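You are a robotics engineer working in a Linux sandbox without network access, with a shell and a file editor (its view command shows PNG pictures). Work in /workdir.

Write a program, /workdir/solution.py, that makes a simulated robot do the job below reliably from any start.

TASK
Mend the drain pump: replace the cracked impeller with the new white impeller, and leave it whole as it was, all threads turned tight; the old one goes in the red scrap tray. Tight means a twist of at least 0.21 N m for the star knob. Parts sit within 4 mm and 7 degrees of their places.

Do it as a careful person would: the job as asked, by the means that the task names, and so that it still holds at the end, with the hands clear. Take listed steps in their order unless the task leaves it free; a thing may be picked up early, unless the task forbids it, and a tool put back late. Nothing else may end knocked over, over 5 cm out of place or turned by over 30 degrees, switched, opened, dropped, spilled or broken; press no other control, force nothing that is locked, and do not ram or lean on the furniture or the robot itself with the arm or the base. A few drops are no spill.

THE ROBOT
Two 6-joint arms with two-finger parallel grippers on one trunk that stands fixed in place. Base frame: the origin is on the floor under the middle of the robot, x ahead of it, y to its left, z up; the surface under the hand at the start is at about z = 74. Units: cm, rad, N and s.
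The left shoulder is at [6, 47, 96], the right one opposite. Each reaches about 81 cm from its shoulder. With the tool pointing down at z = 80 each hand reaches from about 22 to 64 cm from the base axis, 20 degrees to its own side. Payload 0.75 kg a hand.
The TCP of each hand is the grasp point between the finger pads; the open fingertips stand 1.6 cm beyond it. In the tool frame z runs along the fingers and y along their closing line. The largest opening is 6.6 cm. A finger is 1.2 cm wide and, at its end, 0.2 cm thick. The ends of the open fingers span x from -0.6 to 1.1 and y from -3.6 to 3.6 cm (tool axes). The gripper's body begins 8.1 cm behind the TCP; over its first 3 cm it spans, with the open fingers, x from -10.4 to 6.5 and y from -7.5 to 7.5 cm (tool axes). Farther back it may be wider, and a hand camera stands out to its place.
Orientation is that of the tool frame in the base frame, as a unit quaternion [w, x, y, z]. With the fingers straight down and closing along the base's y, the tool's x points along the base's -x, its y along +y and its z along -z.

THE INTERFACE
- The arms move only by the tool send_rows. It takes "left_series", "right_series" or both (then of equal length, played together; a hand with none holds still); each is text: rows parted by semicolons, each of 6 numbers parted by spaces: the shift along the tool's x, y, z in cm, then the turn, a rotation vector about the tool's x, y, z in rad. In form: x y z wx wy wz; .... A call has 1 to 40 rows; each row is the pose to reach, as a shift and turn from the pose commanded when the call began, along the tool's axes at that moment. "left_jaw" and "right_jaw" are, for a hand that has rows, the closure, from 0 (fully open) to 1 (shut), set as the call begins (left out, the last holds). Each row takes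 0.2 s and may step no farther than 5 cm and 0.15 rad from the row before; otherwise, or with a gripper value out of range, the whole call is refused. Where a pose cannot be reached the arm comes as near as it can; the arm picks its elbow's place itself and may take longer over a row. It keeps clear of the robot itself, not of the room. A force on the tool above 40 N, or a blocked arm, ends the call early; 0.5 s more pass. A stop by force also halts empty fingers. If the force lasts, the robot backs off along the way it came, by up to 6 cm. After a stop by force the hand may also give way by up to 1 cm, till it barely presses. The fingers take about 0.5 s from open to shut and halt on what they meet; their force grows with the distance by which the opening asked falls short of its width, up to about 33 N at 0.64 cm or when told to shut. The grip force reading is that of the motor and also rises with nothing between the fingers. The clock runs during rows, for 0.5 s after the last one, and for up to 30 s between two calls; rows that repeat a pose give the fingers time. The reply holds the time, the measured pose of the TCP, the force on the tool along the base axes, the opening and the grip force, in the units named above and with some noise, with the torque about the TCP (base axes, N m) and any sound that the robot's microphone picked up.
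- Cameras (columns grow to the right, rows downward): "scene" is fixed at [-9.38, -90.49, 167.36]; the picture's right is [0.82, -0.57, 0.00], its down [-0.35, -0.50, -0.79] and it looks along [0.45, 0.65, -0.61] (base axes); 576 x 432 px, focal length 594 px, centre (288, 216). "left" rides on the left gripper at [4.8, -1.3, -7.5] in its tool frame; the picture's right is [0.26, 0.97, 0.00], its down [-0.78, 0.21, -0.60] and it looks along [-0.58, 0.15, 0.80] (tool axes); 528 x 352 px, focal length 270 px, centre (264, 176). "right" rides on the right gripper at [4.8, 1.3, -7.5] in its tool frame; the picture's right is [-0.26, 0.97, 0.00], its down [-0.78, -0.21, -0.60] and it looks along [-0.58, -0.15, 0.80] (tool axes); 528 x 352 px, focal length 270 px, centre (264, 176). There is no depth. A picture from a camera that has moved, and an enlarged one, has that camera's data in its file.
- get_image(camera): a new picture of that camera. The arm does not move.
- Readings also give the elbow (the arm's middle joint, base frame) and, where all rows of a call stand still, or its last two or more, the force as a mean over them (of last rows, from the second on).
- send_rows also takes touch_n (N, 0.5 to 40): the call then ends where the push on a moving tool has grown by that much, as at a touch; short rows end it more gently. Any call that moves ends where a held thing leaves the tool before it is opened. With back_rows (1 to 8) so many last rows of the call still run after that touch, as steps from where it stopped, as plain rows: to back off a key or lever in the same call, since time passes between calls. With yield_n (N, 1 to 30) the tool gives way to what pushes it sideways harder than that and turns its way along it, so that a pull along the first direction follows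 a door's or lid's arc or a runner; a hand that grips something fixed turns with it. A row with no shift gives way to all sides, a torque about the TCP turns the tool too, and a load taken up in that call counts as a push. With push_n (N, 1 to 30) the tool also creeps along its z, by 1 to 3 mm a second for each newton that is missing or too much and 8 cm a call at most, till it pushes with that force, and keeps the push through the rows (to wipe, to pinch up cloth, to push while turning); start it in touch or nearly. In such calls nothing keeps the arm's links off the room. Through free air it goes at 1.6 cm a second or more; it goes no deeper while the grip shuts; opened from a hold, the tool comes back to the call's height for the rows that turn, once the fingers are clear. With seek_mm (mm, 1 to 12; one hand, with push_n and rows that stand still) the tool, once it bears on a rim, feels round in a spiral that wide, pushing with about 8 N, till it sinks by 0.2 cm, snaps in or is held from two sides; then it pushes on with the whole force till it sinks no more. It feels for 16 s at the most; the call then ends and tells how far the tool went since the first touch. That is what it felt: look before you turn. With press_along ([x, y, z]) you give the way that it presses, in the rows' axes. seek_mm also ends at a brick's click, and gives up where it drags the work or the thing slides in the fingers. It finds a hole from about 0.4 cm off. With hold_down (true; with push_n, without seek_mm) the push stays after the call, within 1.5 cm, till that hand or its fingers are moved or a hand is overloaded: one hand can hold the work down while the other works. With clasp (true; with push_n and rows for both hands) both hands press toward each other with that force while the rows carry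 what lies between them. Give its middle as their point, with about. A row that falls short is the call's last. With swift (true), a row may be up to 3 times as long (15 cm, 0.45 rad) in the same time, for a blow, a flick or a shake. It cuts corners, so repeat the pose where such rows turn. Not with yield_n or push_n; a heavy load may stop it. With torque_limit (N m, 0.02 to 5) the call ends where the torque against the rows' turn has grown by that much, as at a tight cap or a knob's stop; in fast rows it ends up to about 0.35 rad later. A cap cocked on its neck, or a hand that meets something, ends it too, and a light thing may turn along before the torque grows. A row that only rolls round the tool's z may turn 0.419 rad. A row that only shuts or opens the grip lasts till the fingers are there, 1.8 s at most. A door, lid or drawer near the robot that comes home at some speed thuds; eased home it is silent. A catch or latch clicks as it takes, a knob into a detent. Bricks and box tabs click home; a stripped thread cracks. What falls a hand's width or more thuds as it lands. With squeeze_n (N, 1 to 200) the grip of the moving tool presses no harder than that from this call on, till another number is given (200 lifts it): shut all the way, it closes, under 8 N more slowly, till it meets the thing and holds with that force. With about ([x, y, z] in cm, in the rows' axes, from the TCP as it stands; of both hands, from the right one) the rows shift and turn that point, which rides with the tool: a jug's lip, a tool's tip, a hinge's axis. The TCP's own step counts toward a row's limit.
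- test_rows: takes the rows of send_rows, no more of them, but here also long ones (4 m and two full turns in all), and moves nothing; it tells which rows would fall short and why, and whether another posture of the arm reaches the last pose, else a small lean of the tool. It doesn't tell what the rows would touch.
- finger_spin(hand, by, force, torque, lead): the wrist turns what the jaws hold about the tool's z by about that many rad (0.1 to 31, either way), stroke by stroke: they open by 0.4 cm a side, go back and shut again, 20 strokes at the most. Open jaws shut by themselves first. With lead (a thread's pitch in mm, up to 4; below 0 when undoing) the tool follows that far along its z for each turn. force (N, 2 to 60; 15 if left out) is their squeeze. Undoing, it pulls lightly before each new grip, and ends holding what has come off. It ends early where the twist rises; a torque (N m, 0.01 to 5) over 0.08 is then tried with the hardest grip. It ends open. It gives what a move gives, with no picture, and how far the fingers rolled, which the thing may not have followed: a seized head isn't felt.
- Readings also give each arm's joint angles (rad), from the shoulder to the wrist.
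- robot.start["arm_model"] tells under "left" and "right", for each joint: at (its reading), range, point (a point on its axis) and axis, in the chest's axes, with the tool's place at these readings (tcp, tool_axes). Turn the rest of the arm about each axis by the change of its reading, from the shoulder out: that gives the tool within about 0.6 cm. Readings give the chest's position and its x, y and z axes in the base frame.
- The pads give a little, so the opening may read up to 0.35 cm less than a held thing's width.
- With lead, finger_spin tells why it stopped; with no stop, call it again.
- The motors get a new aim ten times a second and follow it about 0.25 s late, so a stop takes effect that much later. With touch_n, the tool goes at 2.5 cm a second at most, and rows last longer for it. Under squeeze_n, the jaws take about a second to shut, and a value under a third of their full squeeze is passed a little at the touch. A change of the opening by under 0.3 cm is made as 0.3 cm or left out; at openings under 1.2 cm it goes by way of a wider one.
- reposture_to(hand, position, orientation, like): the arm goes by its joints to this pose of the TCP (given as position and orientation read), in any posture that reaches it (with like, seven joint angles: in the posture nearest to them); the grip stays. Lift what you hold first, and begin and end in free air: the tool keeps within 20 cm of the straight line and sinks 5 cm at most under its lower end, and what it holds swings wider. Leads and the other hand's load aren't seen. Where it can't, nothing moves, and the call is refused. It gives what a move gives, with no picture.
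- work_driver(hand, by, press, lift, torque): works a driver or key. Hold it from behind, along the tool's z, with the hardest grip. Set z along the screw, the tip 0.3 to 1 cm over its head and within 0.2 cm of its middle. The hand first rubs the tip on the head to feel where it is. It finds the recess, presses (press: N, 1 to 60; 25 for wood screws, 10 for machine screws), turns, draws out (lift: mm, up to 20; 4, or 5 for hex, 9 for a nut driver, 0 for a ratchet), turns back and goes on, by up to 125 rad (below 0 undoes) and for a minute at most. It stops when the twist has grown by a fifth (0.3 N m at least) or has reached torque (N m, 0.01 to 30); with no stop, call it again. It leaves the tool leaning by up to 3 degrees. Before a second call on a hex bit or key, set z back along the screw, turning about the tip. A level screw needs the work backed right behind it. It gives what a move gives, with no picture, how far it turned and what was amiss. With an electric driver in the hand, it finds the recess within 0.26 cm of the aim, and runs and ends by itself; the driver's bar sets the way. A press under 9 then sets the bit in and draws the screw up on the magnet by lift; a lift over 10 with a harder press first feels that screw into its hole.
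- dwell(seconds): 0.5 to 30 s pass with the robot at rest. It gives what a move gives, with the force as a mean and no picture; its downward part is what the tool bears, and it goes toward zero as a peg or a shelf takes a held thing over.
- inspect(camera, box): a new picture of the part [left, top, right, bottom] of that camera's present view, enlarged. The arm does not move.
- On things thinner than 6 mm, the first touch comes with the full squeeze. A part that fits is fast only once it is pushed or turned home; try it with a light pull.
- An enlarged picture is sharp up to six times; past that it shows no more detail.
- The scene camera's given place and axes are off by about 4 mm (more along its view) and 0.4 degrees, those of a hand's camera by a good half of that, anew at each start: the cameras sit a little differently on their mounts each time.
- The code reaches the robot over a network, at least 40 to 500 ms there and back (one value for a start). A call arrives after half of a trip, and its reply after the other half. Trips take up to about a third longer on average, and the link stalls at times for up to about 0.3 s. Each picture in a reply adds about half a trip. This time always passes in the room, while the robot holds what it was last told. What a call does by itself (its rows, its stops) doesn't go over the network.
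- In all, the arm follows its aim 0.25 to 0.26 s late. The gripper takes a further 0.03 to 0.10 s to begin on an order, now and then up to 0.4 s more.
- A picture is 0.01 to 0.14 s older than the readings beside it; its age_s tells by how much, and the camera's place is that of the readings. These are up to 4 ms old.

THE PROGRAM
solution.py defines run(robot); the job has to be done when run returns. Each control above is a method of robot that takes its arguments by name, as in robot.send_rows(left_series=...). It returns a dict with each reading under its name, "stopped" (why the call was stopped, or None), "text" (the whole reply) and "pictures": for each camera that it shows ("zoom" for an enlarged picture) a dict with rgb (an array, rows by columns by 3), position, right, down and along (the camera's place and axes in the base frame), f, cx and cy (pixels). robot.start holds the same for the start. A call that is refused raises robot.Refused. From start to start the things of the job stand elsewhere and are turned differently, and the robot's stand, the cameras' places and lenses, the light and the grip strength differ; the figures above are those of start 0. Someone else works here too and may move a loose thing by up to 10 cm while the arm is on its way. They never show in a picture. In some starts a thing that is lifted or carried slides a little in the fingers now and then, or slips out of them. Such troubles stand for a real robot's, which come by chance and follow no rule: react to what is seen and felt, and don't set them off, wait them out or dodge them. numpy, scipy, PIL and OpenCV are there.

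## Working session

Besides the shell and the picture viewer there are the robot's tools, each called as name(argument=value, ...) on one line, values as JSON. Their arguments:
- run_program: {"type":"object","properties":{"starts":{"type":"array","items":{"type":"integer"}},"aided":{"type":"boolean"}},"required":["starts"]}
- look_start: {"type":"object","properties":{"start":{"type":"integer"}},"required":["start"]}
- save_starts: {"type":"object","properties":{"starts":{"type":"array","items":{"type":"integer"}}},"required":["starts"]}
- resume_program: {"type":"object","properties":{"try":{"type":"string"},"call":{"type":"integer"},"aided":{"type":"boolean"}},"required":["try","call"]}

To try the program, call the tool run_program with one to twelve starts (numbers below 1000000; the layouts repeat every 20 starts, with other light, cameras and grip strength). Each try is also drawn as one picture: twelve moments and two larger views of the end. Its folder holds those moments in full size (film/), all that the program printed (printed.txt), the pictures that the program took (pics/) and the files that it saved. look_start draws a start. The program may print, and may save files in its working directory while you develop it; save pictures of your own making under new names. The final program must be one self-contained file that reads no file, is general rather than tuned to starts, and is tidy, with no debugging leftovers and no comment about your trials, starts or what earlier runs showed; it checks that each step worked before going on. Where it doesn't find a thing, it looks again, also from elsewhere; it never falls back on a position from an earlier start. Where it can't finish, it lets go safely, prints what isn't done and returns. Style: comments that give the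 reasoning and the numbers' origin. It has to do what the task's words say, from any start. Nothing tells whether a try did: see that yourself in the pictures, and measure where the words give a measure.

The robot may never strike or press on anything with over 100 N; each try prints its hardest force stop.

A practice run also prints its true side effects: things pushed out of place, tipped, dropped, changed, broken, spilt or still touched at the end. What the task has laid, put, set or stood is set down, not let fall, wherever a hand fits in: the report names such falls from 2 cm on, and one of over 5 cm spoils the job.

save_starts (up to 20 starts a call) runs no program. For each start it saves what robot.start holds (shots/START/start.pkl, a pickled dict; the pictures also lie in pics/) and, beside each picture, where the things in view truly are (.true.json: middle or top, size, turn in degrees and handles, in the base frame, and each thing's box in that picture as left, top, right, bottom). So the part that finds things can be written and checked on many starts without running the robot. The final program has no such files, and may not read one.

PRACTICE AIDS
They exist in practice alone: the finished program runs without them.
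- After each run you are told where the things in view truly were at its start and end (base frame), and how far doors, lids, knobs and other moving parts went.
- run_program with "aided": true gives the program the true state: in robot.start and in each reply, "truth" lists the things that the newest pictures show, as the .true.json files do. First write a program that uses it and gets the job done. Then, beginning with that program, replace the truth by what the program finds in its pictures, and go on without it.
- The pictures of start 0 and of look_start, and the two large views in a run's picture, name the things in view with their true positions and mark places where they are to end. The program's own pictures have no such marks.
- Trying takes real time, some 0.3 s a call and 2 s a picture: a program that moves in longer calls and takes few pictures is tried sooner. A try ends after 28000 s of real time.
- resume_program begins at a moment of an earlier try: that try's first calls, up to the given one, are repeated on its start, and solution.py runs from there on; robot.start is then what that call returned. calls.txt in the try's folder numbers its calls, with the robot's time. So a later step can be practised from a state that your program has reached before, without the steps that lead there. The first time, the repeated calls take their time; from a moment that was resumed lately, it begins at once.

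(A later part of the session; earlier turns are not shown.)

```bash
cd /workdir && cat src/d_hand.py; cat src/c_parts.py
```

```text
# ---------------------------------------------------------------------------
# A hand: where it truly is, and how to get it to a pose in spite of friction.
# ---------------------------------------------------------------------------

DOWN = np.diag([-1.0, 1.0, -1.0])       # fingers down, closing along the base's y
JOINTS = [0, 1, 3, 4, 5, 6]             # the third of the seven readings is always 0
OPEN = 6.6
# What is learnt from pictures, with its spread before the first: six joint offsets, a shift
# of the base, the camera's seat, and the part of the joint offsets that passes with a move
# (the readings come in steps of 0.0015 rad).
OFFSETS, SHIFT, SEAT, PASSING = slice(0, 6), slice(6, 9), slice(9, 15), slice(15, 21)
PASSING_SPREAD = 0.0009
FIRST_SPREAD = np.r_[0.03, 0.02, 0.02, 0.05, 0.05, 0.06, [0.6] * 3,
                     0.06, 0.04, 0.08, [0.004] * 3, [PASSING_SPREAD] * 6]
# A joint rests short of its command by its sag, plus or minus its friction (rad), and each
# new command misses by some jitter. These are first guesses; every move refines them.
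SAG = np.array([0.0, -0.017, -0.008, 0.0, 0.0, 0.0])
FRICTION = np.array([0.004, 0.011, 0.006, 0.001, 0.001, 0.004])
JITTER = np.array([0.0015, 0.002, 0.002, 0.002, 0.003, 0.003])
STIFFNESS = np.array([110, 235, 205, 53, 85, 25]) * 100.0   # N cm per rad, from the force readings
SEEN = 0.5      # a true fit finds 0.6 to 0.9 of an outline, a chance fit under 0.4


class Setback(Exception):
    """A step went wrong in a way that a fresh look and a new attempt may mend."""


class Hand:
    def __init__(self, robot, side):
        self.robot, self.side = robot, side
        model, chest = robot.start["arm_model"][side], robot.start["chest position"]
        self.zero = np.array(model["at"])[JOINTS]
        self.pivots = np.array(model["point"])[JOINTS] + chest
        self.axes = unit(np.array(model["axis"])[JOINTS])
        self.rest = pose(np.add(model["tcp"], chest),
                         Rotation.from_matrix(np.array(model["tool_axes"]).T).as_matrix())
        self.shoulder = self.pivots[1]
        self.errors, self.doubt = np.zeros(21), np.diag(FIRST_SPREAD ** 2)
        self.things = {}
        self.lag = np.c_[SAG, FRICTION]
        self.lag_doubt = np.array([np.diag([0.005, friction / 3]) ** 2 for friction in FRICTION])
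        self.joints, self.pushing, self.heard = self.zero, False, ""
        self.part = self.hold = None    # what it holds, and that thing's pose in the camera's frame
        self.gripped = OPEN
        self.read(robot.start)
        self.aim = self.forward(self.joints)
        # The camera sits a little off its given place; the fingers in its picture tell by how much.
        view, fingers = View(robot.start["pictures"][side]), finger_edges(self.gap)
        given = inverse(view.given) @ self.aim
        fits = [view.fit(fingers, shifted(given, shift + [0, 0, depth]), [0.25, 0.25, 0.4] + [0.003] * 3,
                         widths=(8, 5, 3, 2, 1, 1), prior=given)
                for shift in square(np.linspace(-0.4, 0.4, 5)) for depth in (-0.9, 0, 0.9)]
        self.seat = max(fits, key=lambda fit: fit.share).where

    # -- kinematics

    def chain(self, joints):
        """The tool's pose for these joint angles, and its Jacobian in the base's axes."""
        moved, axes, pivots = np.eye(4), [], []
        for axis, pivot, angle in zip(self.axes, self.pivots, joints - self.zero):
            axes.append(moved[:3, :3] @ axis)
            pivots.append(carry(moved, pivot))
            rotation = turn(axis * angle)
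            moved = moved @ pose(pivot - rotation @ pivot, rotation)
        tool = moved @ self.rest
        return tool, np.c_[np.cross(axes, tool[:3, 3] - pivots), axes].T

    def forward(self, joints):
        return self.chain(joints)[0]

    def tool(self, errors=None):
        """Where the tool truly is, as far as the pictures have told."""
        errors = self.errors if errors is None else errors
        return shifted(self.forward(self.joints + errors[OFFSETS] + errors[PASSING]), errors[SHIFT])

    def tool_in_camera(self, errors=None):
        return self.seat @ nudge((self.errors if errors is None else errors)[SEAT])

    def camera(self, errors=None):
        return self.tool(errors) @ inverse(self.tool_in_camera(errors))

    def backward(self, goal):
        """The joint angles for a pose, elbow up."""
        joints = self.joints
        for _ in range(60):
            tool, jacobian = self.chain(joints)
            miss = np.r_[goal[:3, 3] - tool[:3, 3], turn_vector(goal[:3, :3] @ tool[:3, :3].T)]
            step = np.linalg.solve(jacobian, miss)
            joints = joints + step * min(1, 0.3 / (np.abs(step).max() + 1e-9))
            joints[2] = max(joints[2], 0.3)     # the elbow is straight at 0.2
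            joints[4] = max(joints[4], 0.1)     # and the wrist at 0
            if np.abs(step).max() < 1e-5:
                break
        return joints

    def joints_for(self, goal):
        """The readings at which the tool truly has this pose."""
        joints = self.backward(shifted(goal, -self.errors[SHIFT])) - self.errors[OFFSETS] - self.errors[PASSING]
        joints[5] = np.clip(wrap(joints[5]), -3.0, 3.0)
        return joints

    def reaches(self, goal):
        """Whether the arm takes this pose well inside its joints' ranges, its wrist bent."""
        joints = self.joints_for(goal)
        miss = as_six(inverse(self.forward(joints + self.errors[OFFSETS])) @ shifted(goal, -self.errors[SHIFT]))
        return norm(miss) < 0.3 and joints[2] > 0.5 and abs(joints[3]) < 1.6 and 0.35 < joints[4] < 2.05

    def bearing(self, place):
        return np.arctan2(*(place - self.shoulder)[1::-1])

    def lean_needed(self, place):
        """The least lean at which the tool reaches this place. The wrist is 20 cm behind the
        TCP; of the 60.6 cm to the wrist 58 are used, as the joints jitter near full stretch."""
        offset = place - self.shoulder - self.errors[SHIFT]
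        leans = np.arange(0, 1.2, 0.005)
        stretch = np.hypot(norm(offset[:2]) - 20 * np.sin(leans), offset[2] + 20 * np.cos(leans))
        return leans[np.argmax(stretch <= max(58, stretch.min()))]

    def pointing(self, place, yaw=None, lean=0.0):
        """A tool pose with the fingers down, leaning away from the shoulder by `lean` or as
        much more as it takes. Without a yaw they close across the line to the shoulder."""
        place = np.asarray(place, float)
        bearing = self.bearing(place)
        lean = max(lean, self.lean_needed(place))
        tip = turn(lean * np.array([np.sin(bearing), -np.cos(bearing), 0]))
        return pose(place, tip @ turn([0, 0, bearing if yaw is None else yaw]) @ DOWN)

    def facing(self, place, distance, twist=0.0, lean=0.0):
        """A tool pose that shows this place from that distance, above the fingers in the picture."""
        spot = carry(inverse(self.seat), [0, -0.3 * distance, distance])
        goal = self.pointing(place + distance * UP)
        for _ in range(4):
            goal = self.pointing(place - goal[:3, :3] @ spot, self.bearing(place) + twist, lean)
        return goal

    # -- readings and pictures

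    def read(self, reply):
        joints = np.array(reply[self.side + "_joint angles"])[JOINTS]
        moved = np.abs(joints - self.joints)
        keep, fresh = np.ones(len(self.errors)), np.zeros(len(self.errors))
        keep[PASSING] = np.exp(-np.minimum(moved / 0.02, 2))
        fresh[PASSING] = (1 - keep[PASSING] ** 2) * PASSING_SPREAD ** 2
        fresh[OFFSETS] = 0.002 ** 2 * moved[:5].sum()       # the links bend with the posture
        self.errors = self.errors * keep
        self.doubt = self.doubt * np.outer(keep, keep) + np.diag(fresh)
        self.joints, self.reply = joints, reply
        self.gap = reply[self.side + "_finger_gap"]
        self.force = np.array(reply[self.side + "_force"])
        self.twist = reply[self.side + "_moment"][2]
        self.heard += "".join(line for line in reply["text"].splitlines() if line.startswith("heard"))

    def look(self):
        view = View(self.robot.get_image(camera=self.side)["pictures"][self.side])
        mask_fingers(view, self.tool_in_camera(), self.gap)
        return view

    def note(self, name, where, spread):
        """Puts a thing into the filter, or puts it there anew, with six standard deviations."""
        if name in self.things:
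            slot = self.things[name][1]
        else:
            slot = slice(len(self.errors), len(self.errors) + 6)
            self.errors, self.doubt = np.pad(self.errors, (0, 6)), np.pad(self.doubt, (0, 6))
        self.things[name] = where, slot
        self.errors[slot] = self.doubt[slot] = self.doubt[:, slot] = 0
        self.loosen(name, spread)

    def loosen(self, name, spread):
        """The thing may have moved by this much."""
        slot = self.things[name][1]
        self.doubt[slot, slot] += np.diag(np.square(spread))

    def where(self, name, errors=None):
        start, slot = self.things[name]
        return start @ nudge((self.errors if errors is None else errors)[slot])

    def expect(self, name):
        """Where a thing should appear, how that hangs on the filter's errors, and how far off
        it may be. The shapes are right to about 0.2 mm and 0.1 degrees, so it is never less."""
        def seen(errors):
            return inverse(self.camera(errors)) @ self.where(name, errors)
        where, slopes = seen(self.errors), np.zeros((6, len(self.errors)))
        for index in np.r_[:21, self.things[name][1]]:
            errors = self.errors.copy()
            errors[index] += 1e-5
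            slopes[:, index] = as_six(inverse(where) @ seen(errors)) / 1e-5
        return where, slopes, slopes @ self.doubt @ slopes.T + variance([0.02] * 3 + [0.002] * 3)

    def observe(self, view, name, shape, others=(), drift=0.6):
        """Finds a noted thing near where it should appear, and makes one Kalman step on it.
        It may have been shoved by about `drift` cm. Tells whether it was there."""
        where, _, spread = self.expect(name)
        loose = spread + variance([drift, drift, 0, 0, 0, drift / 8])
        thing, swing = self.where(name), min(int(25 * np.sqrt(loose[5, 5]) - 1), 5)
        postures = [pose(axes=turn([0, 0, 0.1 * step]) @ thing[:3, :3]) for step in range(-swing, swing + 1)]
        radius = min(2 * np.sqrt(loose[0, 0] + loose[1, 1]), 4)
        starts = view.search(shape, self.camera(), thing[:3, 3], radius, postures, others, 2)
        fit = max((view.fit(shape, start, loose, others, prior=where) for start in starts + [where]),
                  key=Fit.merit)
        if fit.share < SEEN or fit.count < 40:
            return False
        off = as_six(inverse(where) @ fit.where)
        if off @ fit.weight(spread) @ off > 30:     # too far off for the arm to be the cause
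            self.loosen(name, np.abs(off) * [1, 1, 0, 0, 0, 1])
        where, slopes, spread = self.expect(name)
        fit = view.fit(shape, fit.where, spread, others, (1.5, 1, 1), where)
        gain = self.doubt @ slopes.T
        self.errors = self.errors + gain @ np.linalg.solve(spread, as_six(inverse(where) @ fit.where))
        doubt = self.doubt - gain @ fit.weight(spread) @ gain.T
        self.doubt = (doubt + doubt.T) / 2      # or rounding errors build up
        return True

    def load(self):
        """What it holds, as something that hides things in a picture."""
        return [] if self.part is None else [(self.part.shape, self.hold)]

    def held(self):
        return self.camera() @ self.hold

    def has_lost(self):
        return self.part is not None and self.gap < self.gripped - 0.9

    def bringing(self, where):
        """The tool pose at which the held thing has this pose."""
        return where @ inverse(self.hold) @ self.tool_in_camera()

    # -- moving

    def send(self, aims, jaw=None, **options):
        """Plays a list of commanded poses. Tells whether the torque limit ended them."""
        rows = np.round([as_six(inverse(self.aim) @ aim) for aim in aims], 5)
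        options[self.side + "_series"] = ";".join(" ".join(f"{x:.5f}" for x in row) for row in rows)
        if jaw is not None:
            options[self.side + "_jaw"] = float(np.clip(1 - jaw / OPEN, 0, 1))
        self.read(self.robot.send_rows(**options))
        self.aim = self.aim @ nudge(rows[-1])
        stopped = self.reply["stopped"]
        if stopped:
            self.resync()
        if self.has_lost():
            raise Setback(f"the {self.part.name} slipped out of the fingers")
        if stopped and not ("torque_limit" in options and "torque" in stopped):
            raise Setback(stopped)
        return bool(stopped)

    def resync(self):
        """Makes the commanded pose known again: only reposture_to takes an absolute one."""
        self.aim, self.pushing = self.forward(self.joints + self.lag_at(self.joints)[0]), False
        x, y, z, w = Rotation.from_matrix(self.aim[:3, :3]).as_quat().tolist()
        try:
            self.read(self.robot.reposture_to(hand=self.side, position=self.aim[:3, 3].tolist(),
                                              orientation=[w, x, y, z]))
        except self.robot.Refused:
            self.aim = self.forward(self.joints)

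    def move(self, goal, jaw=None, speed=4.0, push=None):
        """One straight move, `speed` cm a row at most. Each joint's command leads it by its
        friction from the first row on, and drops back at the end so that it doesn't creep.
        With `push` (N, base axes) the move ends in touch, bearing on the work with that force."""
        start, end = self.joints, self.joints_for(goal)
        side = np.clip((end - start) / 0.003, -1, 1)
        sag, friction = self.lag_at(end)
        begin = self.backward(self.aim) if self.pushing else start + sag + side * friction
        finish = end + sag + side * friction
        if push is not None:
            finish += push @ self.chain(end)[1][:3] / STIFFNESS
        free, self.pushing = push is None and not self.pushing, np.any(push)
        first, last = self.forward(begin), self.forward(finish)
        turning = max(norm(self.chain(begin + share * (finish - begin))[1][3:] @ (finish - begin))
                      for share in (0, 0.5, 1))
        count = int(1.5 * max(norm(last[:3, 3] - first[:3, 3]) / speed, turning / 0.13)) + 1
        aims = [first]
        for share in np.arange(1, count + 1) / count:
            share = share ** 2 * (3 - 2 * share)
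            aims.append(pose(first[:3, 3] + share * (last[:3, 3] - first[:3, 3]),
                             self.forward(begin + share * (finish - begin))[:3, :3]))
        aims += [last] * 3 + [self.forward(finish - side * friction)]
        for index in range(0, len(aims), 40):
            self.send(aims[index:index + 40], jaw)
        swing = np.abs(end - start)[1:3].sum()
        self.lag_doubt[:, 0, 0] += (0.008 * swing * FRICTION / FRICTION.max()) ** 2 + 0.0005 ** 2
        if free:
            self.learn_lag(side, end - self.joints)

    def lag_at(self, joints):
        """Sag and friction; the shoulder's grow with the reach, and are noted as at 44 cm."""
        reach = norm((carry(self.forward(joints), [0, 0, -12]) - self.shoulder)[:2])
        return self.lag.T * [1, reach / 44, 1, 1, 1, 1]

    def learn_lag(self, side, miss):
        """One Kalman step per joint on its sag and its friction."""
        for joint in range(6):
            slope, doubt = np.array([1, side[joint]]), self.lag_doubt[joint]
            # A joint that had no way to go tells little: it may rest anywhere in its friction.
            noise = JITTER[joint] ** 2 + ((1 - abs(side[joint])) * FRICTION[joint]) ** 2
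            gain = doubt @ slope / (slope @ doubt @ slope + noise)
            self.lag[joint] += gain * np.clip(miss[joint], -0.02, 0.02)
            self.lag_doubt[joint] = doubt - np.outer(gain, slope @ doubt) + np.diag([0, FRICTION[joint] / 15]) ** 2

    def settle(self, goal, within=0.1, tries=4, **options):
        """Moves until the tool is within so many cm (and a tenth as many rad) of the goal."""
        for _ in range(tries):
            self.move(goal, **options)
            miss = as_six(inverse(self.tool()) @ goal)
            if norm(miss[:3]) < within and norm(miss[3:]) < within / 10:
                return

    def roll(self, angle, jaw=None, wait=0, step=0.4, **options):
        """Gives the jaws `wait` rows, then rolls the tool about its own axis."""
        count = int(np.ceil(abs(angle) / step))
        rolled = [self.aim @ standing([0, 0, 0], angle * (row + 1) / count) for row in range(count)]
        return self.send([self.aim] * wait + rolled + rolled[-1:] * 2, jaw, **options)

    def shut(self, part, squeeze=None, width=None):
        """Grips a part. The pads give, so the opening reads up to 0.35 cm under its width."""
        self.send([self.aim] * 6, 0, squeeze_n=squeeze or part.squeeze)
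        self.gripped = self.gap
        if not -0.45 < self.gap - (width or part.width) < 0.2:
            raise Setback(f"the fingers stand {self.gap} cm apart at the {part.name}")

    def open(self, opening):
        self.part = None
        self.send([self.aim] * 4, opening)


# ---------------------------------------------------------------------------
# The fingers and the parts. All sizes were measured in pictures.
# ---------------------------------------------------------------------------

def finger_edges(gap):
    """The outline of the two finger blades, in the tool frame."""
    marks = []
    for side in (-1, 1):
        y = gap / 2
        marks.append(line([1.585, side * (y + 1.753), -2.0], [0.842, side * (y + 0.243), 1.58]))
        marks.append(line([0.842, side * y, 1.58], [-0.115, side * y, 1.58],
                          [-1.755, side * (y + 0.449), -3.0]))
    return Shape([], marks)


def mask_fingers(view, tool_where, gap):
    """Blanks out each finger's blade and knuckle."""
    blade = [[0.84, 0, 1.58], [-0.115, 0, 1.58], [-2.5, 0.65, -5.0], [0.0, 5.0, -5.0],
             [2.2, 3.0, -5.0], [0.84, 0.24, 1.58]]
    knuckle = [[2.6, 0.5, -4.6], [2.95, 2.4, -4.85], [2.9, 2.8, -5.6], [0.0, 5.0, -5.5],
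               [-2.5, 0.65, -5.5], [2.6, 0.5, -5.8]]
    mask = np.zeros(view.blocked.shape, np.uint8)
    for side in (-1, 1):
        for piece in (blade, knuckle):
            corners = (np.array(piece) + [0, gap / 2, 0]) * [1, side, 1]
            spots = view.project(carry(tool_where, corners)) - 0.5
            cv2.fillConvexPoly(mask, cv2.convexHull(np.round(spots).astype(np.int32)), 1)
    margin = 2 * int(view.focal / 100 + 0.5) + 1
    view.blocked = cv2.dilate(mask, np.ones((margin, margin))).astype(np.float32)


def gripper_points(gap):
    """Points on the gripper's face and along its fingers, and the berth that each one needs."""
    face = square(np.linspace(-1, 1, 11)) * [8.45, 7.5, 0] + [-1.95, 0, -8.1]
    fingers = [[x, side * (gap / 2 + y), 1.6 - up] for up in (0, 1.5, 3, 5) for side in (-1, 1)
               for x in (-0.2 - 0.33 * up, 0.9 + 0.21 * up) for y in (0, 0.25 + 0.42 * up)]
    return np.vstack([face, fingers]), np.r_[np.full(len(face), 1.5), np.zeros(len(fingers))]


# The pump's frame lies on the table under the shaft, x away from the outlet, y along the
# studs. Each loose part's frame lies in the middle of its underside.
STUD_Y, FLANGE_Z, EAR_Z = 5.7, 5.3, 5.95


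def flange(z):
    """The flange's outline: a disc with two round-cornered arms for the studs."""
    half = np.vstack([arc(3.71, -1.285, 1.285, count=15), arc(0.7, 0, np.pi / 2, 0.33, 6.04),
                      arc(0.7, np.pi / 2, np.pi, -0.33, 6.04)])
    return loop(np.c_[np.vstack([half, -half]), np.full(2 * len(half), z)])


def star(z):
    """The knob's outline: six lobes, one of them on its x axis."""
    angles = np.radians([0, 7, 13, 21, 30, 39, 47, 53])
    radii = np.tile([1.58, 1.56, 1.40, 1.25, 1.21, 1.25, 1.40, 1.56], 6)
    angles = (angles + np.arange(6)[:, None] * np.pi / 3).ravel()
    return loop(np.c_[radii * np.cos(angles), radii * np.sin(angles), np.full(48, z)])


def bar_edge(x):
    """One side of one of the guard's five bars."""
    y = np.sqrt(2.24 ** 2 - x ** 2)
    return line([x, -y, 2.9], [x, y, 2.9])


MOTOR = Shape([block(-5.78, 5.78, -7.48, 7.48, 0, 0.58, "h"),           # plate
               block(-2.17, 5.0, -3.23, 3.23, 0.6, 3.7, "ls"),          # core
               block(-4.55, -2.17, -2.1, 2.1, 0.9, 3.75, "h"),          # coil
               drum(3.71, 4.5, FLANGE_Z, show="s"), block(-0.9, 0.9, -6.5, 6.5, 4.5, FLANGE_Z, ""),
               drum(0.3, FLANGE_Z, 6.89, y=-STUD_Y, show="hs"),
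               drum(0.3, FLANGE_Z, 6.89, y=STUD_Y, show="hs")],
              [flange(4.5), flange(FLANGE_Z), loop(ring(2.93, FLANGE_Z)), loop(ring(2.75, 5.8))])
HOUSING_SHAPE = Shape([drum(3.41, 0, 3.38), drum(3.41, 3.38, 3.9, top_radius=3.11, show="hs"),
                       drum(1.4, 3.9, 6.6), block(-0.98, 0.98, -6.7, 6.7, 0.05, 0.62),
                       placed(drum(1.0, 3.0, 6.22), pose([0, 0, 1.98], turn([0, -np.pi / 2, 0])))],
                      [loop(ring(1.06, 6.6)), loop(ring(0.38, 0.62, y=-STUD_Y)),
                       loop(ring(0.38, 0.62, y=STUD_Y))])
KNOB_SHAPE = Shape([drum(0.88, 0, 1.8), drum(0.8, 1.8, 3.87, show="s"), drum(1.3, 3.89, 5.06, show="")],
                   [star(3.87), star(5.08), loop(ring(0.33, 0))])
GUARD_SHAPE = Shape([drum(2.555, 0, 2.9)], [loop(ring(2.24, 0)), loop(ring(2.24, 2.9))]
                    + [bar_edge(0.8 * bar + side) for bar in range(-2, 3) for side in (-0.2, 0.2)])
IMPELLER_SHAPE = Shape([drum(1.905, 0, 0.3), drum(0.675, 0.3, 1.9)]
                       + [placed(block(0.675, 1.89, -0.145, 0.145, 0.3, 1.69),
                                 standing([0, 0, 0], vane * np.pi / 2)) for vane in range(4)])


@dataclass(eq=False)
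class Part:
    name: str
    shape: Shape
    period: float       # the turn after which it looks the same
    seat: np.ndarray    # its pose on the pump
    grip: float         # the TCP's height over its underside
    width: float        # across that grip
    opening: float      # of the jaws on the way to it
    squeeze: float
    room: tuple         # half the length and breadth that it and the fingers need on the table
    entry: float = 0    # how far over the seat it meets the stud, shaft or ring that guides it
    rest: float = 0     # how far over the seat it then stays until it is pressed or turned
    hue: tuple = (0, np.inf)    # the range of blue over red
    skin: tuple = ()    # radius and height of circles on it that have this hue
    lies: tuple = ()    # how it may lie after a fall, by its convex hull: the tilt, the spin about
    #                     its own axis, and the height and width at which it can then be gripped

    def postures(self, tilt, spin):
        """Its poses all round when it lies like that on the origin."""
        axes = turn([0, tilt, 0]) @ turn([0, 0, spin])
        corners = self.shape.corners() @ axes.T
        middle = np.r_[(corners.min(0) + corners.max(0))[:2] / 2 * (tilt > 0), corners[:, 2].min()]
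        period = 2 * np.pi if 0 < tilt < np.pi else self.period
        return [standing([0, 0, 0], yaw) @ pose(-middle, axes) for yaw in np.arange(0, period - 0.01, np.pi / 12)]

    def has_its_hue(self, view, where):
        """True also if none of its skin shows."""
        points = np.vstack([np.zeros((0, 3))] + [ring(*circle, count=16) for circle in self.skin])
        colours = view.colours(carry(where, points[~self.shape.hides(inverse(where)[:3, 3], points)]))
        return len(colours) < 3 or self.hue[0] < np.median(colours[:, 2] / (colours[:, 0] + 1)) < self.hue[1]


BROWN, WHITE, BLUE = (0, 0.7), (0.7, 1.3), (1.3, np.inf)
PUMP = Part("pump", MOTOR, 2 * np.pi, pose(), grip=11.2, width=2.8, opening=4.6, squeeze=200, room=(6.3, 8))
KNOBS = [Part(name, KNOB_SHAPE, np.pi / 3, pose([0, y, EAR_Z]), grip=5.15, width=3.16, opening=4.2,
              squeeze=15, room=(4, 4), entry=1.05, rest=0.6, hue=BROWN, skin=((0.89, 0.6), (0.89, 1.2)),
              lies=((1.43, np.pi / 6, 4.47, 3.16), (np.pi, 0, 1.0, 1.76)))
         for name, y in (("first knob", -STUD_Y), ("second knob", STUD_Y))]
HOUSING = Part("housing", HOUSING_SHAPE, 2 * np.pi, pose([0, 0, FLANGE_Z]), grip=5.9, width=2.8, opening=4.6,
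               squeeze=25, room=(7, 7.5), entry=1.7, hue=WHITE, skin=((2.3, 3.91), (3.42, 2.0)),
               lies=((np.pi, 0, 5.7, 2.8), *((tilt, side * spin, 5.7, 2.8) for side in (-1, 1)
                                             for tilt, spin in ((2.22, 2.23), (2.13, 0.72), (1.57, 0.3)))))
GUARD = Part("lint guard", GUARD_SHAPE, np.pi, pose([0, 0, FLANGE_Z]), grip=2.6, width=5.1, opening=6.6,
             squeeze=12, room=(4.5, 5.5), entry=0.5, hue=BLUE, skin=((2.56, 1.5), (2.4, 2.91), (2.4, -0.01)),
             lies=((np.pi, 0, 1.0, 5.1), *((np.pi / 2, spin, 1.6, 5.1) for spin in np.arange(0, 3, np.pi / 6))))
OLD, NEW = (Part(name, IMPELLER_SHAPE, np.pi / 2, pose([0, 0, 5.6]), grip=2.05, width=3.8, opening=5.0,
                 squeeze=200, room=(4, 4), entry=1.4, rest=0.2, hue=hue,
                 skin=((0.3, 1.91), (0.68, 1.2), (1.3, -0.01)),
                 lies=((1.89, np.pi / 4, 0.4, 3.8), (np.pi, 0, 0.4, 3.8),
                       *((0.45, spin, 1.0, 3.8) for spin in (0, 0.5, 1))))
            for name, hue in (("cracked impeller", BROWN), ("white impeller", WHITE)))
PARTS = (PUMP, *KNOBS, HOUSING, GUARD, OLD, NEW)
```

```bash
cd /workdir && cat src/a_geom.py src/b_view.py; cat mk.sh; cat devtail.py 2>/dev/null; ls
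```

```text
from contextlib import suppress
from dataclasses import dataclass
from functools import partial

import cv2
import numpy as np
from scipy.spatial.transform import Rotation

# ---------------------------------------------------------------------------
# Poses: 4 x 4 matrices, lengths in cm.
# ---------------------------------------------------------------------------

UP = np.array([0.0, 0.0, 1.0])


def turn(vector):
    return cv2.Rodrigues(np.asarray(vector, float))[0]


def turn_vector(matrix):
    return Rotation.from_matrix(matrix[:3, :3]).as_rotvec()


def pose(place=(0, 0, 0), axes=None):
    result = np.eye(4)
    result[:3, 3] = place
    if axes is not None:
        result[:3, :3] = axes
    return result


def standing(place, yaw=0.0):
    return pose(place, turn([0, 0, yaw]))


def nudge(six):
    """The pose for a shift and a rotation vector."""
    return pose(six[:3], turn(six[3:]))


def as_six(matrix):
    return np.r_[matrix[:3, 3], turn_vector(matrix)]


def inverse(matrix):
    return pose(-matrix[:3, :3].T @ matrix[:3, 3], matrix[:3, :3].T)


def carry(matrix, points):
    return np.asarray(points, float) @ matrix[:3, :3].T + matrix[:3, 3]


def shifted(matrix, shift):
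    return pose(matrix[:3, 3] + shift, matrix[:3, :3])


def norm(vectors):
    return np.linalg.norm(vectors, axis=-1)


def unit(vectors):
    return vectors / (norm(vectors)[..., None] + 1e-12)


def yaw_of(matrix):
    return np.arctan2(matrix[1, 0] - matrix[0, 1], matrix[0, 0] + matrix[1, 1])


def tilt_of(matrix):
    return np.arccos(np.clip(matrix[2, 2], -1, 1))


def variance(spreads):
    return np.diag(np.square(spreads, dtype=float))


def wrap(angle, period=2 * np.pi):
    return (angle + period / 2) % period - period / 2


# ---------------------------------------------------------------------------
# Shapes: convex solids that hide what is behind them, and edges to look for.
# ---------------------------------------------------------------------------

def ring(radius, z, x=0.0, y=0.0, count=32):
    angles = np.arange(count) * 2 * np.pi / count
    return np.c_[x + radius * np.cos(angles), y + radius * np.sin(angles), np.full(count, z)]


def arc(radius, start, end, x=0.0, y=0.0, count=5):
    angles = np.linspace(start, end, count)
    return np.c_[x + radius * np.cos(angles), y + radius * np.sin(angles)]


def loop(corners):
    return np.stack([corners, np.roll(corners, -1, 0)], 1)


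def line(*corners):
    corners = np.array(corners, float)
    return np.stack([corners[:-1], corners[1:]], 1)


class Solid:
    """The body between two like outlines. `show` names the edges that a picture
    shows: l(ow outline), h(igh outline), s(ides; of a round body its two flanks)."""

    def __init__(self, low, high, show="lhs", round_=False):
        self.low, self.high = np.asarray(low, float), np.asarray(high, float)
        self.show, self.round = show, round_
        middle = (self.low.mean(0) + self.high.mean(0)) / 2
        along = np.roll(self.low + self.high, -1, 0) - self.low - self.high
        cap = np.cross(along[0], along[len(along) // 4 or 1])
        normals = unit(np.vstack([np.cross(along, self.high - self.low), cap, cap]))
        anchors = np.vstack([self.low, self.low[0], self.high[0]])
        normals *= np.sign(((anchors - middle) * normals).sum(1))[:, None]
        self.normals, self.offsets = normals, (normals * anchors).sum(1)
        self.middle, self.reach = middle, norm(np.vstack([self.low, self.high]) - middle).max()

    def edges(self, eye):
        found = [loop(outline) for key, outline in (("l", self.low), ("h", self.high))
                 if key in self.show]
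        if "s" in self.show:
            sides = np.stack([self.low, self.high], 1)
            if self.round:
                facing = self.normals[:-2] @ eye > self.offsets[:-2]
                sides = sides[facing != np.roll(facing, 1)]
            found.append(sides)
        return np.concatenate(found) if found else np.zeros((0, 2, 3))

    def hides(self, eye, points):
        """Which points lie in or behind it; it is shaved by 0.15 mm to spare its own edges."""
        rays = points - eye
        share = np.clip(rays @ (self.middle - eye) / (rays * rays).sum(1), 0, 1)
        near = np.flatnonzero(norm(eye + share[:, None] * rays - self.middle) < self.reach)
        slope = rays[near] @ self.normals.T
        cut = (self.offsets - 0.015 - self.normals @ eye) / np.where(slope == 0, 1e-12, slope)
        enter = np.where(slope < 0, cut, 0).max(1, initial=0)
        leave = np.where(slope >= 0, cut, 1).min(1, initial=1)
        hidden = np.zeros(len(points), bool)
        hidden[near] = enter < leave
        return hidden


def drum(radius, z0, z1, x=0.0, y=0.0, top_radius=None, show="lhs"):
    return Solid(ring(radius, z0, x, y), ring(top_radius or radius, z1, x, y), show, True)


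def block(x0, x1, y0, y1, z0, z1, show="lhs"):
    corners = np.array([[x0, y0], [x1, y0], [x1, y1], [x0, y1]])
    return Solid(np.c_[corners, [z0] * 4], np.c_[corners, [z1] * 4], show)


def placed(solid, matrix):
    return Solid(carry(matrix, solid.low), carry(matrix, solid.high), solid.show, solid.round)


class Shape:
    """Solids, and further edges (bores, ribs) that belong to none of them."""

    def __init__(self, solids, marks=()):
        self.solids, self.marks = list(solids), list(marks)

    def edges(self, eye):
        return np.concatenate([solid.edges(eye) for solid in self.solids] + self.marks)

    def hides(self, eye, points):
        hidden = np.zeros(len(points), bool)
        for solid in self.solids:
            hidden |= solid.hides(eye, points)
        return hidden

    def corners(self):
        return np.vstack([np.vstack([solid.low, solid.high]) for solid in self.solids]
                         + [mark[:, 0] for mark in self.marks])

    def distance(self, points):
        """How far each point is outside it at least; below 0 inside."""
        return np.min([(points @ solid.normals.T - solid.offsets).max(1) for solid in self.solids], 0)

    def at(self, matrix):
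        return Shape([placed(solid, matrix) for solid in self.solids],
                     [carry(matrix, mark) for mark in self.marks])

    def __add__(self, other):
        return Shape(self.solids + other.solids, self.marks + other.marks)


# ---------------------------------------------------------------------------
# Pictures: fitting a shape's edges to the edges in a picture.
# ---------------------------------------------------------------------------

def lookup(image, spots):
    """Values between pixels; a pixel's middle lies at +0.5."""
    flat = (spots.reshape(-1, 2) - 0.5).astype(np.float32)
    count = len(flat)
    grid = np.resize(flat, (-(-count // 512) or 1, 512, 2))
    values = cv2.remap(image, grid, None, cv2.INTER_LINEAR, borderMode=cv2.BORDER_CONSTANT)
    return values.reshape((-1,) + image.shape[2:])[:count].reshape(spots.shape[:-1] + image.shape[2:])


def square(steps):
    """A level grid of points."""
    x, y = np.meshgrid(steps, steps)
    return np.c_[x.ravel(), y.ravel(), np.zeros(x.size)]


def likeliest(scored, count):
    return [where for score, where in sorted(scored, key=lambda entry: -entry[0])[:count] if score > 0]


class View:
    """One picture. Things are placed in its camera's frame (x right, y down, z ahead)."""

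    def __init__(self, picture):
        self.rgb = np.asarray(picture["rgb"], np.uint8)
        self.focal = float(picture["f"])
        self.centre = np.array([picture["cx"], picture["cy"]], float)
        self.size = np.array(self.rgb.shape[1::-1])
        axes = np.array([picture["right"], picture["down"], picture["along"]], float).T
        self.given = pose(picture["position"], Rotation.from_matrix(axes).as_matrix())
        self.blocked = np.zeros(self.rgb.shape[:2], np.float32)
        # The square root of the brightness lifts the edges between dark parts.
        self.tone = np.sqrt(self.rgb.astype(np.float32) + 12) * 22
        self.fields = {}

    def project(self, points):
        return self.centre + self.focal * points[..., :2] / np.maximum(points[..., 2:], 0.3)

    def rays(self, spots):
        flat = (np.asarray(spots, float) - self.centre) / self.focal
        return np.concatenate([flat, np.ones(flat.shape[:-1] + (1,))], -1)

    def usable(self, spots):
        inside = ((spots > 3) & (spots < self.size - 3)).all(-1)
        return inside & (lookup(self.blocked, spots) < 0.1)

    def colours(self, points):
        """The colours at those of these points that the picture shows."""
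        spots = self.project(points)
        return lookup(self.rgb, spots[self.usable(spots)]).astype(float).reshape(-1, 3)

    def edge_field(self, blur):
        """Per pixel, the cosine and sine of twice the edge's normal, times a strength that
        levels off at 1: a faint, true edge then counts nearly like a bright one."""
        if blur not in self.fields:
            soft = cv2.GaussianBlur(self.tone, (0, 0), 0.9)
            gx, gy = cv2.Sobel(soft, -1, 1, 0) / 8, cv2.Sobel(soft, -1, 0, 1) / 8
            power = (gx * gx + gy * gy).mean(2)
            field = np.dstack([(gx * gx - gy * gy).mean(2), 2 * (gx * gy).mean(2)])
            field = field / (power + 16)[..., None] * (self.blocked < 0.1)[..., None]
            self.fields[blur] = cv2.GaussianBlur(field, (0, 0), blur) * np.float32(max(1, blur / 1.5))
        return self.fields[blur]

    def outline(self, shape, where, others=(), spacing=3.0, margin=0):
        """Points on the shape's visible edges, in its own frame, with the edges' directions.
        With a margin, also those behind the fingers or that many pixels outside the picture."""
        eye = inverse(where)[:3, 3]
        edges = shape.edges(eye)
        ends = carry(where, edges)
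        lengths = norm(np.diff(self.project(ends), axis=1))[:, 0] * (ends[..., 2].min(1) > 1)
        bounds = np.r_[0, np.cumsum(np.minimum(lengths, 1500))]
        stations = np.arange(spacing / 2, bounds[-1], spacing)
        index = np.searchsorted(bounds, stations) - 1
        share = (stations - bounds[index]) / np.diff(bounds)[index]
        runs = edges[index, 1] - edges[index, 0]
        points = edges[index, 0] + share[:, None] * runs
        spots = self.project(carry(where, points))
        keep = (np.abs(spots - self.centre) < self.size / 2 + margin).all(1) if margin else self.usable(spots)
        points, runs = points[keep], runs[keep]
        keep = ~shape.hides(eye, points)
        for other, other_where in others:
            back = inverse(other_where)
            keep &= ~other.hides(back[:3, 3], carry(back @ where, points))
        return points[keep], unit(runs[keep])

    def spots_and_normals(self, where, points, runs):
        spots = self.project(carry(where, points))
        along = unit(self.project(carry(where, points + 0.02 * runs)) - spots)
        return spots, along[..., ::-1] * [1, -1]

    def agreement(self, spots, normals, blur):
        """Per spot, how well an edge of the picture runs that way (-1 to 1)."""
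        field = lookup(self.edge_field(blur), spots)
        nx, ny = normals[..., 0], normals[..., 1]
        return field[..., 0] * (nx * nx - ny * ny) + field[..., 1] * 2 * nx * ny

    def likeness(self, shape, where, others=()):
        """A quick score for one pose."""
        points, runs = self.outline(shape, where, others, spacing=6)
        return self.agreement(*self.spots_and_normals(where, points, runs), 2.0).sum() if len(points) else 0

    def best_shift(self, shape, where, shifts, others=()):
        """The score and the pose at the likeliest of these shifts, which must be so small
        that the outline hardly changes."""
        points, runs = self.outline(shape, where, others, spacing=4, margin=30)
        if len(points) < 15:
            return -1, where
        every = len(points) // 100 + 1
        points, runs = points[::every], runs[::every]
        spots = self.project(carry(where, points) + shifts[:, None])
        scores = self.agreement(spots, self.spots_and_normals(where, points, runs)[1], 2.0).mean(1)
        return scores.max(), shifted(where, shifts[scores.argmax()])

    def search(self, shape, camera, middle, radius, postures, others=(), count=4):
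        """The likeliest few poses of a shape that lies level with `middle`, within `radius`
        of it, in one of `postures` (poses about that point). `camera` is in the base frame."""
        world, found = inverse(camera), []
        tiles = int(np.ceil(radius / 4))
        half = radius / tiles
        for tile in square(np.arange(1 - tiles, tiles, 2) * half) + middle:
            seen = carry(world, tile)
            if tiles > 1 and (np.abs(self.project(seen) - self.centre) > self.size * 0.7).any():
                continue
            step = 2.0 * max(seen[2], 10) / self.focal
            shifts = square(np.arange(-(half // step), half // step + 1) * step) @ world[:3, :3].T
            found += [self.best_shift(shape, world @ shifted(posture, tile), shifts, others) for posture in postures]
        return likeliest(found, count)

    def nearest_edges(self, spots, normals, width):
        """Per spot, the distance along its normal to the likeliest edge, and a weight."""
        steps = np.arange(-np.ceil(2 * width + 2), np.ceil(2 * width + 2) + 0.1, 0.5)
        across = spots[:, None] + steps[None, :, None] * normals[:, None]
        along = (normals[:, ::-1] * [1, -1])[:, None]
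        profile = sum(lookup(self.tone, across + k * along) for k in (-1.5, -0.5, 0.5, 1.5)) / 4
        slope = np.zeros(profile.shape[:2])
        slope[:, 2:-2] = norm(profile[:, 4:] + profile[:, 3:-1] - profile[:, 1:-3] - profile[:, :-4]) / 5.2
        before, here, after = slope[:, 2:-4], slope[:, 3:-3], slope[:, 4:-2]
        strength = here ** 2 / (here ** 2 + 25) * ((here > before) & (here >= after))
        strength *= self.usable(across[:, 3:-3])
        # A sharpened picture has faint echoes beside each true edge.
        strength *= np.minimum(1, 2 * here / (cv2.dilate(here, np.ones((1, 11))) + 1e-6)) ** 2
        best = np.argmax(strength * np.exp(-0.5 * (steps[3:-3] / width) ** 2), 1)
        pick = np.arange(len(spots)), best
        bend = np.minimum(before[pick] - 2 * here[pick] + after[pick], -1e-6)
        fine = np.clip(0.25 * (before[pick] - after[pick]) / bend, -0.25, 0.25)
        return steps[3:-3][best] + fine, strength[pick]

    def fit(self, shape, where, spread, others=(), widths=(4, 2.5, 1.5, 1, 1), prior=None):
        """Refines a shape's pose. `spread` is how far the pose may be off `prior` along and
        about the shape's own axes (six standard deviations, or their covariance)."""
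        spread = np.asarray(spread, float)
        stiffness = np.diag(spread ** -2) if spread.ndim == 1 else np.linalg.inv(spread)
        prior = where if prior is None else prior
        for width in widths:
            points, runs = self.outline(shape, where, others)
            if len(points) < 8:
                return Fit(where, np.zeros((6, 6)), 0.0, 0)
            spots, normals = self.spots_and_normals(where, points, runs)
            distance, strength = self.nearest_edges(spots, normals, width)
            goals = spots + distance[:, None] * normals
            for _ in range(4):
                seen = carry(where, points)
                miss = ((goals - self.project(seen)) * normals).sum(1)
                pull = np.c_[normals, -(normals * seen[:, :2]).sum(1) / seen[:, 2]]
                pull = (pull * self.focal / seen[:, 2:]) @ where[:3, :3]
                rows = np.c_[pull, np.cross(points, pull)]
                # Neighbouring points err alike, so each counts as good to 1.5 px only.
                weight = strength / (1 + (miss / (0.7 * width)) ** 2) ** 2 / 1.5 ** 2
                information = rows.T @ (rows * weight[:, None])
                off = as_six(inverse(prior) @ where)
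                step = np.linalg.solve(information + stiffness, rows.T @ (weight * miss) - stiffness @ off)
                where = where @ nudge(step)
        hits = strength * (np.abs(miss) < 1.2)
        return Fit(where, information, hits.mean(), len(hits))


class Fit:
    """A pose in the camera's frame, how firmly the picture pins it, which share of the
    outline was found, and how many points the outline had."""

    def __init__(self, where, information, share, count):
        self.where, self.information, self.share, self.count = where, information, share, count

    def merit(self):
        return self.share ** 2 * self.count

    def weight(self, spread):
        """The inverse of the sum of its own covariance and `spread`."""
        return np.linalg.solve(np.eye(6) + self.information @ spread, self.information)
#!/bin/bash
# mk.sh 'args of devrun' [extra.py] : builds a development solution.py
cd /workdir; (cat src/[a-e]_*.py devtail.py $2; [ -z "$2" ] && echo "def run(robot): devrun(robot,$1)") > solution.py; python3 -m py_compile solution.py

# ---- dev helpers
import pickle, time, traceback
np.set_printoptions(precision=2,suppress=True,linewidth=200)
LOGF=open('log.txt','w'); SNAP=True; VERB=True
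def log(*a): print(*a,file=LOGF,flush=True)
def overlay(v,items,S=1):
    im=cv2.resize((255*(v.rgb/255.)**0.7).astype(np.uint8),None,fx=S,fy=S,interpolation=cv2.INTER_CUBIC)
    for k,(sh,w) in enumerate(items):
        P,T=v.outline(sh,w,[it for j,it in enumerate(items) if j!=k],spacing=4)
        if not len(P): continue
        sp,n=v.spots_and_normals(w,P,T); d,s=v.nearest_edges(sp,n,1)
        for u,dd,ss in zip(sp,d,s):
            col=(0,255,0) if abs(dd)<1.2 and ss>0.3 else (255,0,0)
            cv2.circle(im,tuple(np.round((u*S-0.5)*16).astype(int)),10,col,-1,cv2.LINE_AA,4)
    return im
def snap(name,v,items=()):
    if SNAP: cv2.imwrite('d%04d_%s.jpg'%(SPY.n,name.replace(' ','')),overlay(v,items)[...,::-1])
class Spy:
    def __init__(s,r):
        global SPY
        s._r=r; s.start=r.start; s.Refused=r.Refused; s.n=0; s.truth={}; SPY=s
    def __getattr__(s,k):
        f=getattr(s._r,k)
        def g(**a):
            s.n+=1; r=f(**a)
            if r.get('truth'): s.truth=r['truth']
            r={x:y for x,y in r.items() if x!='truth'}
            std=('stops so far','time','left_','right_','chest','right joints','left joints','truth')
            extra=[l for l in r['text'].split('\n') if not l.startswith(std) and l!='taken' and 'of its own' not in l]
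            if extra: log('   !!#%d'%s.n,k,{x:y for x,y in a.items() if 'series' not in x},'|'.join(extra))
            return r
        return g
def tr(*names):
    out=['%s %s y%s t%s'%(t['name'].split()[-1],t.get('centre'),t['yaw'],t.get('tilt')) for t in SPY.truth if any(n in t['name'] for n in names)]
    if out: log('      truth',' | '.join(out))
def ps(M): return '%s y%.1f t%.1f'%(M[:3,3],np.degrees(yaw_of(M)),np.degrees(tilt_of(M)))
def st(H,name):
    log('   #%d'%SPY.n,H.side[0],name,'t',H.reply['time'],H.tool()[:3,3],'gap',H.gap,'F',H.force,'M',H.reply[H.side+'_moment'],'q6 %.3f'%H.joints[5])
def after(cls,name,post):
    f=getattr(cls,name)
    def g(s,*a,**k):
        try: r=f(s,*a,**k)
        except Setback as e:
            if name in('see','see_hold') and not getattr(e,'shown',0): e.shown=1; log('   FAIL',name,e,'share %.2f'%LAST['fit'].share,LAST['fit'].count); snap('fail',LAST['view'],[(LAST['shape'],LAST['fit'].where)])
            raise
        post(s,r,*a,**k); return r
    setattr(cls,name,g)
LAST={}
def _fit(v,r,shape,*a,**k): LAST.update(fit=r,view=v,shape=shape); LAST.setdefault('all',[]).append(r)
after(View,'fit',_fit)
ATTEMPTS=5
def _best():
    f=max(LAST.pop('all',[LAST['fit']]),key=Fit.merit); return '%.2f/%d'%(f.share,f.count)
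def _obs(H,r,view,name,shape,others=(),drift=0):
    log('   #%d'%SPY.n,H.side[0],'obs',name,r,_best(),ps(H.where(name)))
after(Hand,'observe',_obs)
after(Table,'see_mounted',lambda J,r,H,v,p: log('      mounted',p.name,r,_best(),ps(inverse(p.seat)@J.mounted[p])))
def _hold(J,r,H,v):
    t=inverse(H.tool_in_camera())@H.hold; log('   #%d'%SPY.n,'hold',H.part.name,_best(),ps(pose(axes=DOWN)@t))
after(Table,'see_hold',_hold)
def _see(J,v,H,p,*a,**k):
    b=PUMP if p in J.mounted else p; w=inverse(H.camera()); items=[(J.shape_of(b),w@H.where(b.name))]+H.load()
    if p in J.mounted: items.append((Shape([],p.shape.marks),w@J.where(H,p))) if p in KNOBS else None
    snap(p.name,v,items)
    if H.part is not None and b is PUMP: log('      over seat',ps(inverse(H.where('pump')@H.part.seat)@H.camera()@H.hold))
after(Table,'see',_see)
def _spot(J,r,H,v,p,place,radius):
    log('   #%d'%SPY.n,'spot',p.name,place,[(round(float(f.share),2),f.count) for f in sorted(LAST.pop('all',[]),key=Fit.merit)[::-1][:6]],None if r is None else ps(r)); snap('spot'+p.name,v,[] if r is None else [(J.shape_of(p),inverse(H.camera())@r)])
after(Table,'spot',_spot)
after(Table,'bare_place',lambda J,r,p,*a: log('   #%d'%SPY.n,'bare',p.name,r))
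after(Table,'find_tray',lambda J,r,*a: log('   #%d'%SPY.n,'tray',J.tray))
after(Hand,'shut',lambda H,r,*a,**k: st(H,'shut'))
after(Hand,'roll',lambda H,r,a,*b,**k: st(H,'roll %.2f %s'%(a,r)) if H.gap<3.8 or abs(a)<0.05 else None)
after(Hand,'move',lambda H,r,g,*a,**k: st(H,'push %s goal %s'%(k['push'],g[:3,3])) if k.get('push') is not None and np.any(k['push']) else None)
after(Hand,'settle',lambda H,r,g,*a,**k: log('   #%d'%SPY.n,'settled',(H.tool()-g)[:3,3]*10,'mm') if VERB else None)
BYNAME={p.name:p for p in PARTS}
class Pk(pickle.Pickler):
    def persistent_id(s,o):
        if isinstance(o,Part): return o.name
        if isinstance(o,Spy): return 'robot'
class Upk(pickle.Unpickler):
    def persistent_load(s,i): return SPY if i=='robot' else BYNAME[i]
def ckpt(job,name):
    d={k:v for k,v in job.__dict__.items() if k not in('left','right')}
    hs={k:{a:b for a,b in getattr(job,k).__dict__.items() if a!='reply'} for k in('left','right')}
    Pk(open('ck_%s.pkl'%name,'wb')).dump((SPY.n,d,hs)); log('CKPT',name,SPY.n)
def restore(path):
    n,d,hs=Upk(open(path,'rb')).load(); job=Job.__new__(Job); job.__dict__.update(d); SPY.n=n
    job.__dict__.setdefault("unscrewed",set())
    for k,h in hs.items():
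        h.setdefault("gripped",h["gap"])
        H=Hand.__new__(Hand); H.__dict__.update(h); H.reply=SPY.start; H.read(SPY.start) if k+'_moment' in SPY.start else None; setattr(job,k,H)
    return job
_print=print
def print(*a,**k):
    if 'file' in k: return _print(*a,**k)
    _print('#%d'%SPY.n,*a); log('>>>>',*a)
def devrun(robot,ck=None,first=0,last=99):
    robot=Spy(robot); job=restore('/workdir/runs/%s/ck_%s.pkl'%(ck,first)) if ck else Job(robot)
    steps=job.steps(); i=int(str(first).split('_')[0])
    while i<len(steps) and i<=last and job.attempt<ATTEMPTS:
        name,step=steps[i]
        log('=== STEP',i,name,'attempt',job.attempt,'cpu %.0f'%time.process_time())
        try:
            if job.attempt: job.recover(); log('--- recovered',[p.name for p in job.mounted])
            step()
        except (Setback,robot.Refused) as e:
            print('Setback in',name,':',e); log('     at',' > '.join('%s:%d'%(f.name,f.lineno) for f in traceback.extract_tb(e.__traceback__) if f.name not in('g','devrun')))
            job.attempt+=1; ckpt(job,'%d_%d'%(i,job.attempt)); tr('')
        except Exception as e:
            print('XXXX',traceback.format_exc()); tr(''); return
        else:
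            job.attempt=0; i+=1; tr('motor','knob','housing','guard','impeller'); ckpt(job,i)
    if job.attempt:
        print('GIVING UP'); job.let_go()
    else: print('done up to',i,'cpu %.0f'%time.process_time())
G.pkl
G2.pkl
G3.pkl
__pycache__
base0.py
base5.py
dev.py
devtail.py
devtail_old.py
ed.py
exp1.py
exp10.py
exp11.py
exp12.py
exp13.py
exp14.py
exp15.py
exp2.py
exp3.py
exp4.py
exp5.py
exp6.py
exp7.py
exp8.py
exp9.py
fits.pkl
g1.py
g2.py
g3.py
g4.py
g5.py
g6.py
g7.py
h1.py
k1.py
k2.py
k3.py
k4.py
m0.png
m1.png
mk.sh
mont.py
o1.py
old_d_hand.py
pics
q1.py
runs
s1.py
s2.py
s3.py
sh.py
shots
solution.py
src
src_v1
src_v2
start0
top.py
vt.py
```

```bash
cd /workdir && grep -l test_rows *.py; grep -h -A3 test_rows exp*.py | head -40; grep -rh -i "test_rows" runs/*/calls.txt | head -5; grep -rh -i "would fall\|all rows\|posture" runs/*/printed.txt runs/*/log.txt 2>/dev/null | cut -c1-400 | head -20
```

```text
exp8.py
        t=robot._r.test_rows(**a)['text']; log(name,t.split('\n')[0][:230] if 'short' in t else 'ok')
    for s in Hs: Hs[s].send([Hs[s].aim]*2,5.8 if s=='left' else 4.6)
    for hl,ll,hr,lr in ((-64,50,90,45),(-64,55,90,30),(-64,55,90,0),(-90,50,90,45),(-90,55,90,30),(-90,60,90,15),(-90,45,90,35),(-64,50,47,45),(-64,60,0,0),(-64,60,180,0)):
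        for d in (0,1.5,4.2):
16 14.4 s test_rows
1 0.1 s test_rows
3 1.7 s test_rows
3 2.4 s test_rows
4 2.4 s test_rows
right hand would fall short: row 2 (row 2: the arm is stretched; short by 7.3 cm and 0.0 rad; no clear posture reaches the last pose from here)
    starts = view.search(shape, self.camera(), thing[:3, 3], radius, postures, others, 2)
    starts = view.search(shape, self.camera(), thing[:3, 3], radius, postures, others, 2)
   #1 test_rows {} right hand would fall short: row 1 (row 1: the arm is stretched; short by 42.7 cm and 0.0 rad; no clear posture reaches the last pose from here)
right hand would fall short: row 1 (row 1: the arm is stretched; short by 42.7 cm and 0.0 rad; no clear posture reaches the last pose from here)
after reposture  300  929  715    0 1498   -1 |    3   -8  -23    3    2  -13 1.6 [60.51, -30.4, 85.87] [ 60.476 -30.38   85.879] [ 60.932 -29.998  87.   ]
   #3 test_rows {} right hand would fall short: row 1 (row 1: joint 2 at its end (1 is at the shoulder); short by 7.9 cm and 0.0 rad; no clear posture reaches the last pose from here)
right hand would fall short: row 1 (row 1: joint 2 at its end (1 is at the shoulder); short by 7.9 cm and 0.0 rad; no clear posture reaches the last pose from here)
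(-64, 50, 90, 45, 1.5) left hand would fall short: row 2 (row 2: the arm can't take that pose from this posture; short by 0.7 cm and 0.0 rad; another posture of the arm reaches the last pose)
(-64, 55, 90, 30, 0) left hand would fall short: row 1 (row 1: the arm can't take that pose from this posture; short by 0.5 cm and 0.052 rad; another posture of the arm reaches the last pose)
(-64, 55, 90, 30, 1.5) left hand would fall short: row 1, 2 (row 1: the arm can't take that pose from this posture; short by 0.9 cm and 0.105 rad; another posture of the arm reaches the last pose)
(-64, 55, 90, 30, 4.2) left hand would fall short: row 1, 2, 3 (row 1: the arm can't take that pose from this posture; short by 0.9 cm and 0.105 rad; another posture of the arm reaches the last pose)
(-64, 55, 90, 0, 0) left hand would fall short: row 1, 2 (row 1: the arm can't take that pose from this posture; short by 0.5 cm and 0.052 rad; another posture of the arm reaches the last pose)
(-64, 55, 90, 0, 1.5) left hand would fall short: row 1, 2 (row 1: the arm can't take that pose from this posture; short by 0.9 cm and 0.105 rad; another posture of the arm reaches the last pose)
(-64, 55, 90, 0, 4.2) left hand would fall short: row 1, 2, 3 (row 1: the arm can't take that pose from this posture; short by 0.9 cm and 0.105 rad; another posture of the arm reaches the last pose)
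(-64, 50, 47, 45, 0) right hand would fall short: row 2, 3 (row 2: the arm can't take that pose from this posture; short by 5.7 cm and 0.0 rad; another posture of the arm reaches the last pose)
(-64, 50, 47, 45, 1.5) left hand would fall short: row 3 (row 3: the arm can't take that pose from this posture; short by 0.6 cm and 0.0 rad; another posture of the arm reaches the last pose)
(-64, 50, 47, 45, 4.2) right hand would fall short: row 2, 3 (row 2: the arm can't take that pose from this posture; short by 5.7 cm and 0.0 rad; another posture of the arm reaches the last pose)
(-64, 60, 0, 0, 0) left hand would fall short: row 1, 2, 3 (row 1: the arm can't take that pose from this posture; short by 1.5 cm and 0.175 rad; another posture of the arm reaches the last pose)
(-64, 60, 0, 0, 1.5) left hand would fall short: row 1, 2, 3 (row 1: the arm can't take that pose from this posture; short by 1.5 cm and 0.175 rad; another posture of the arm reaches the last pose)
```

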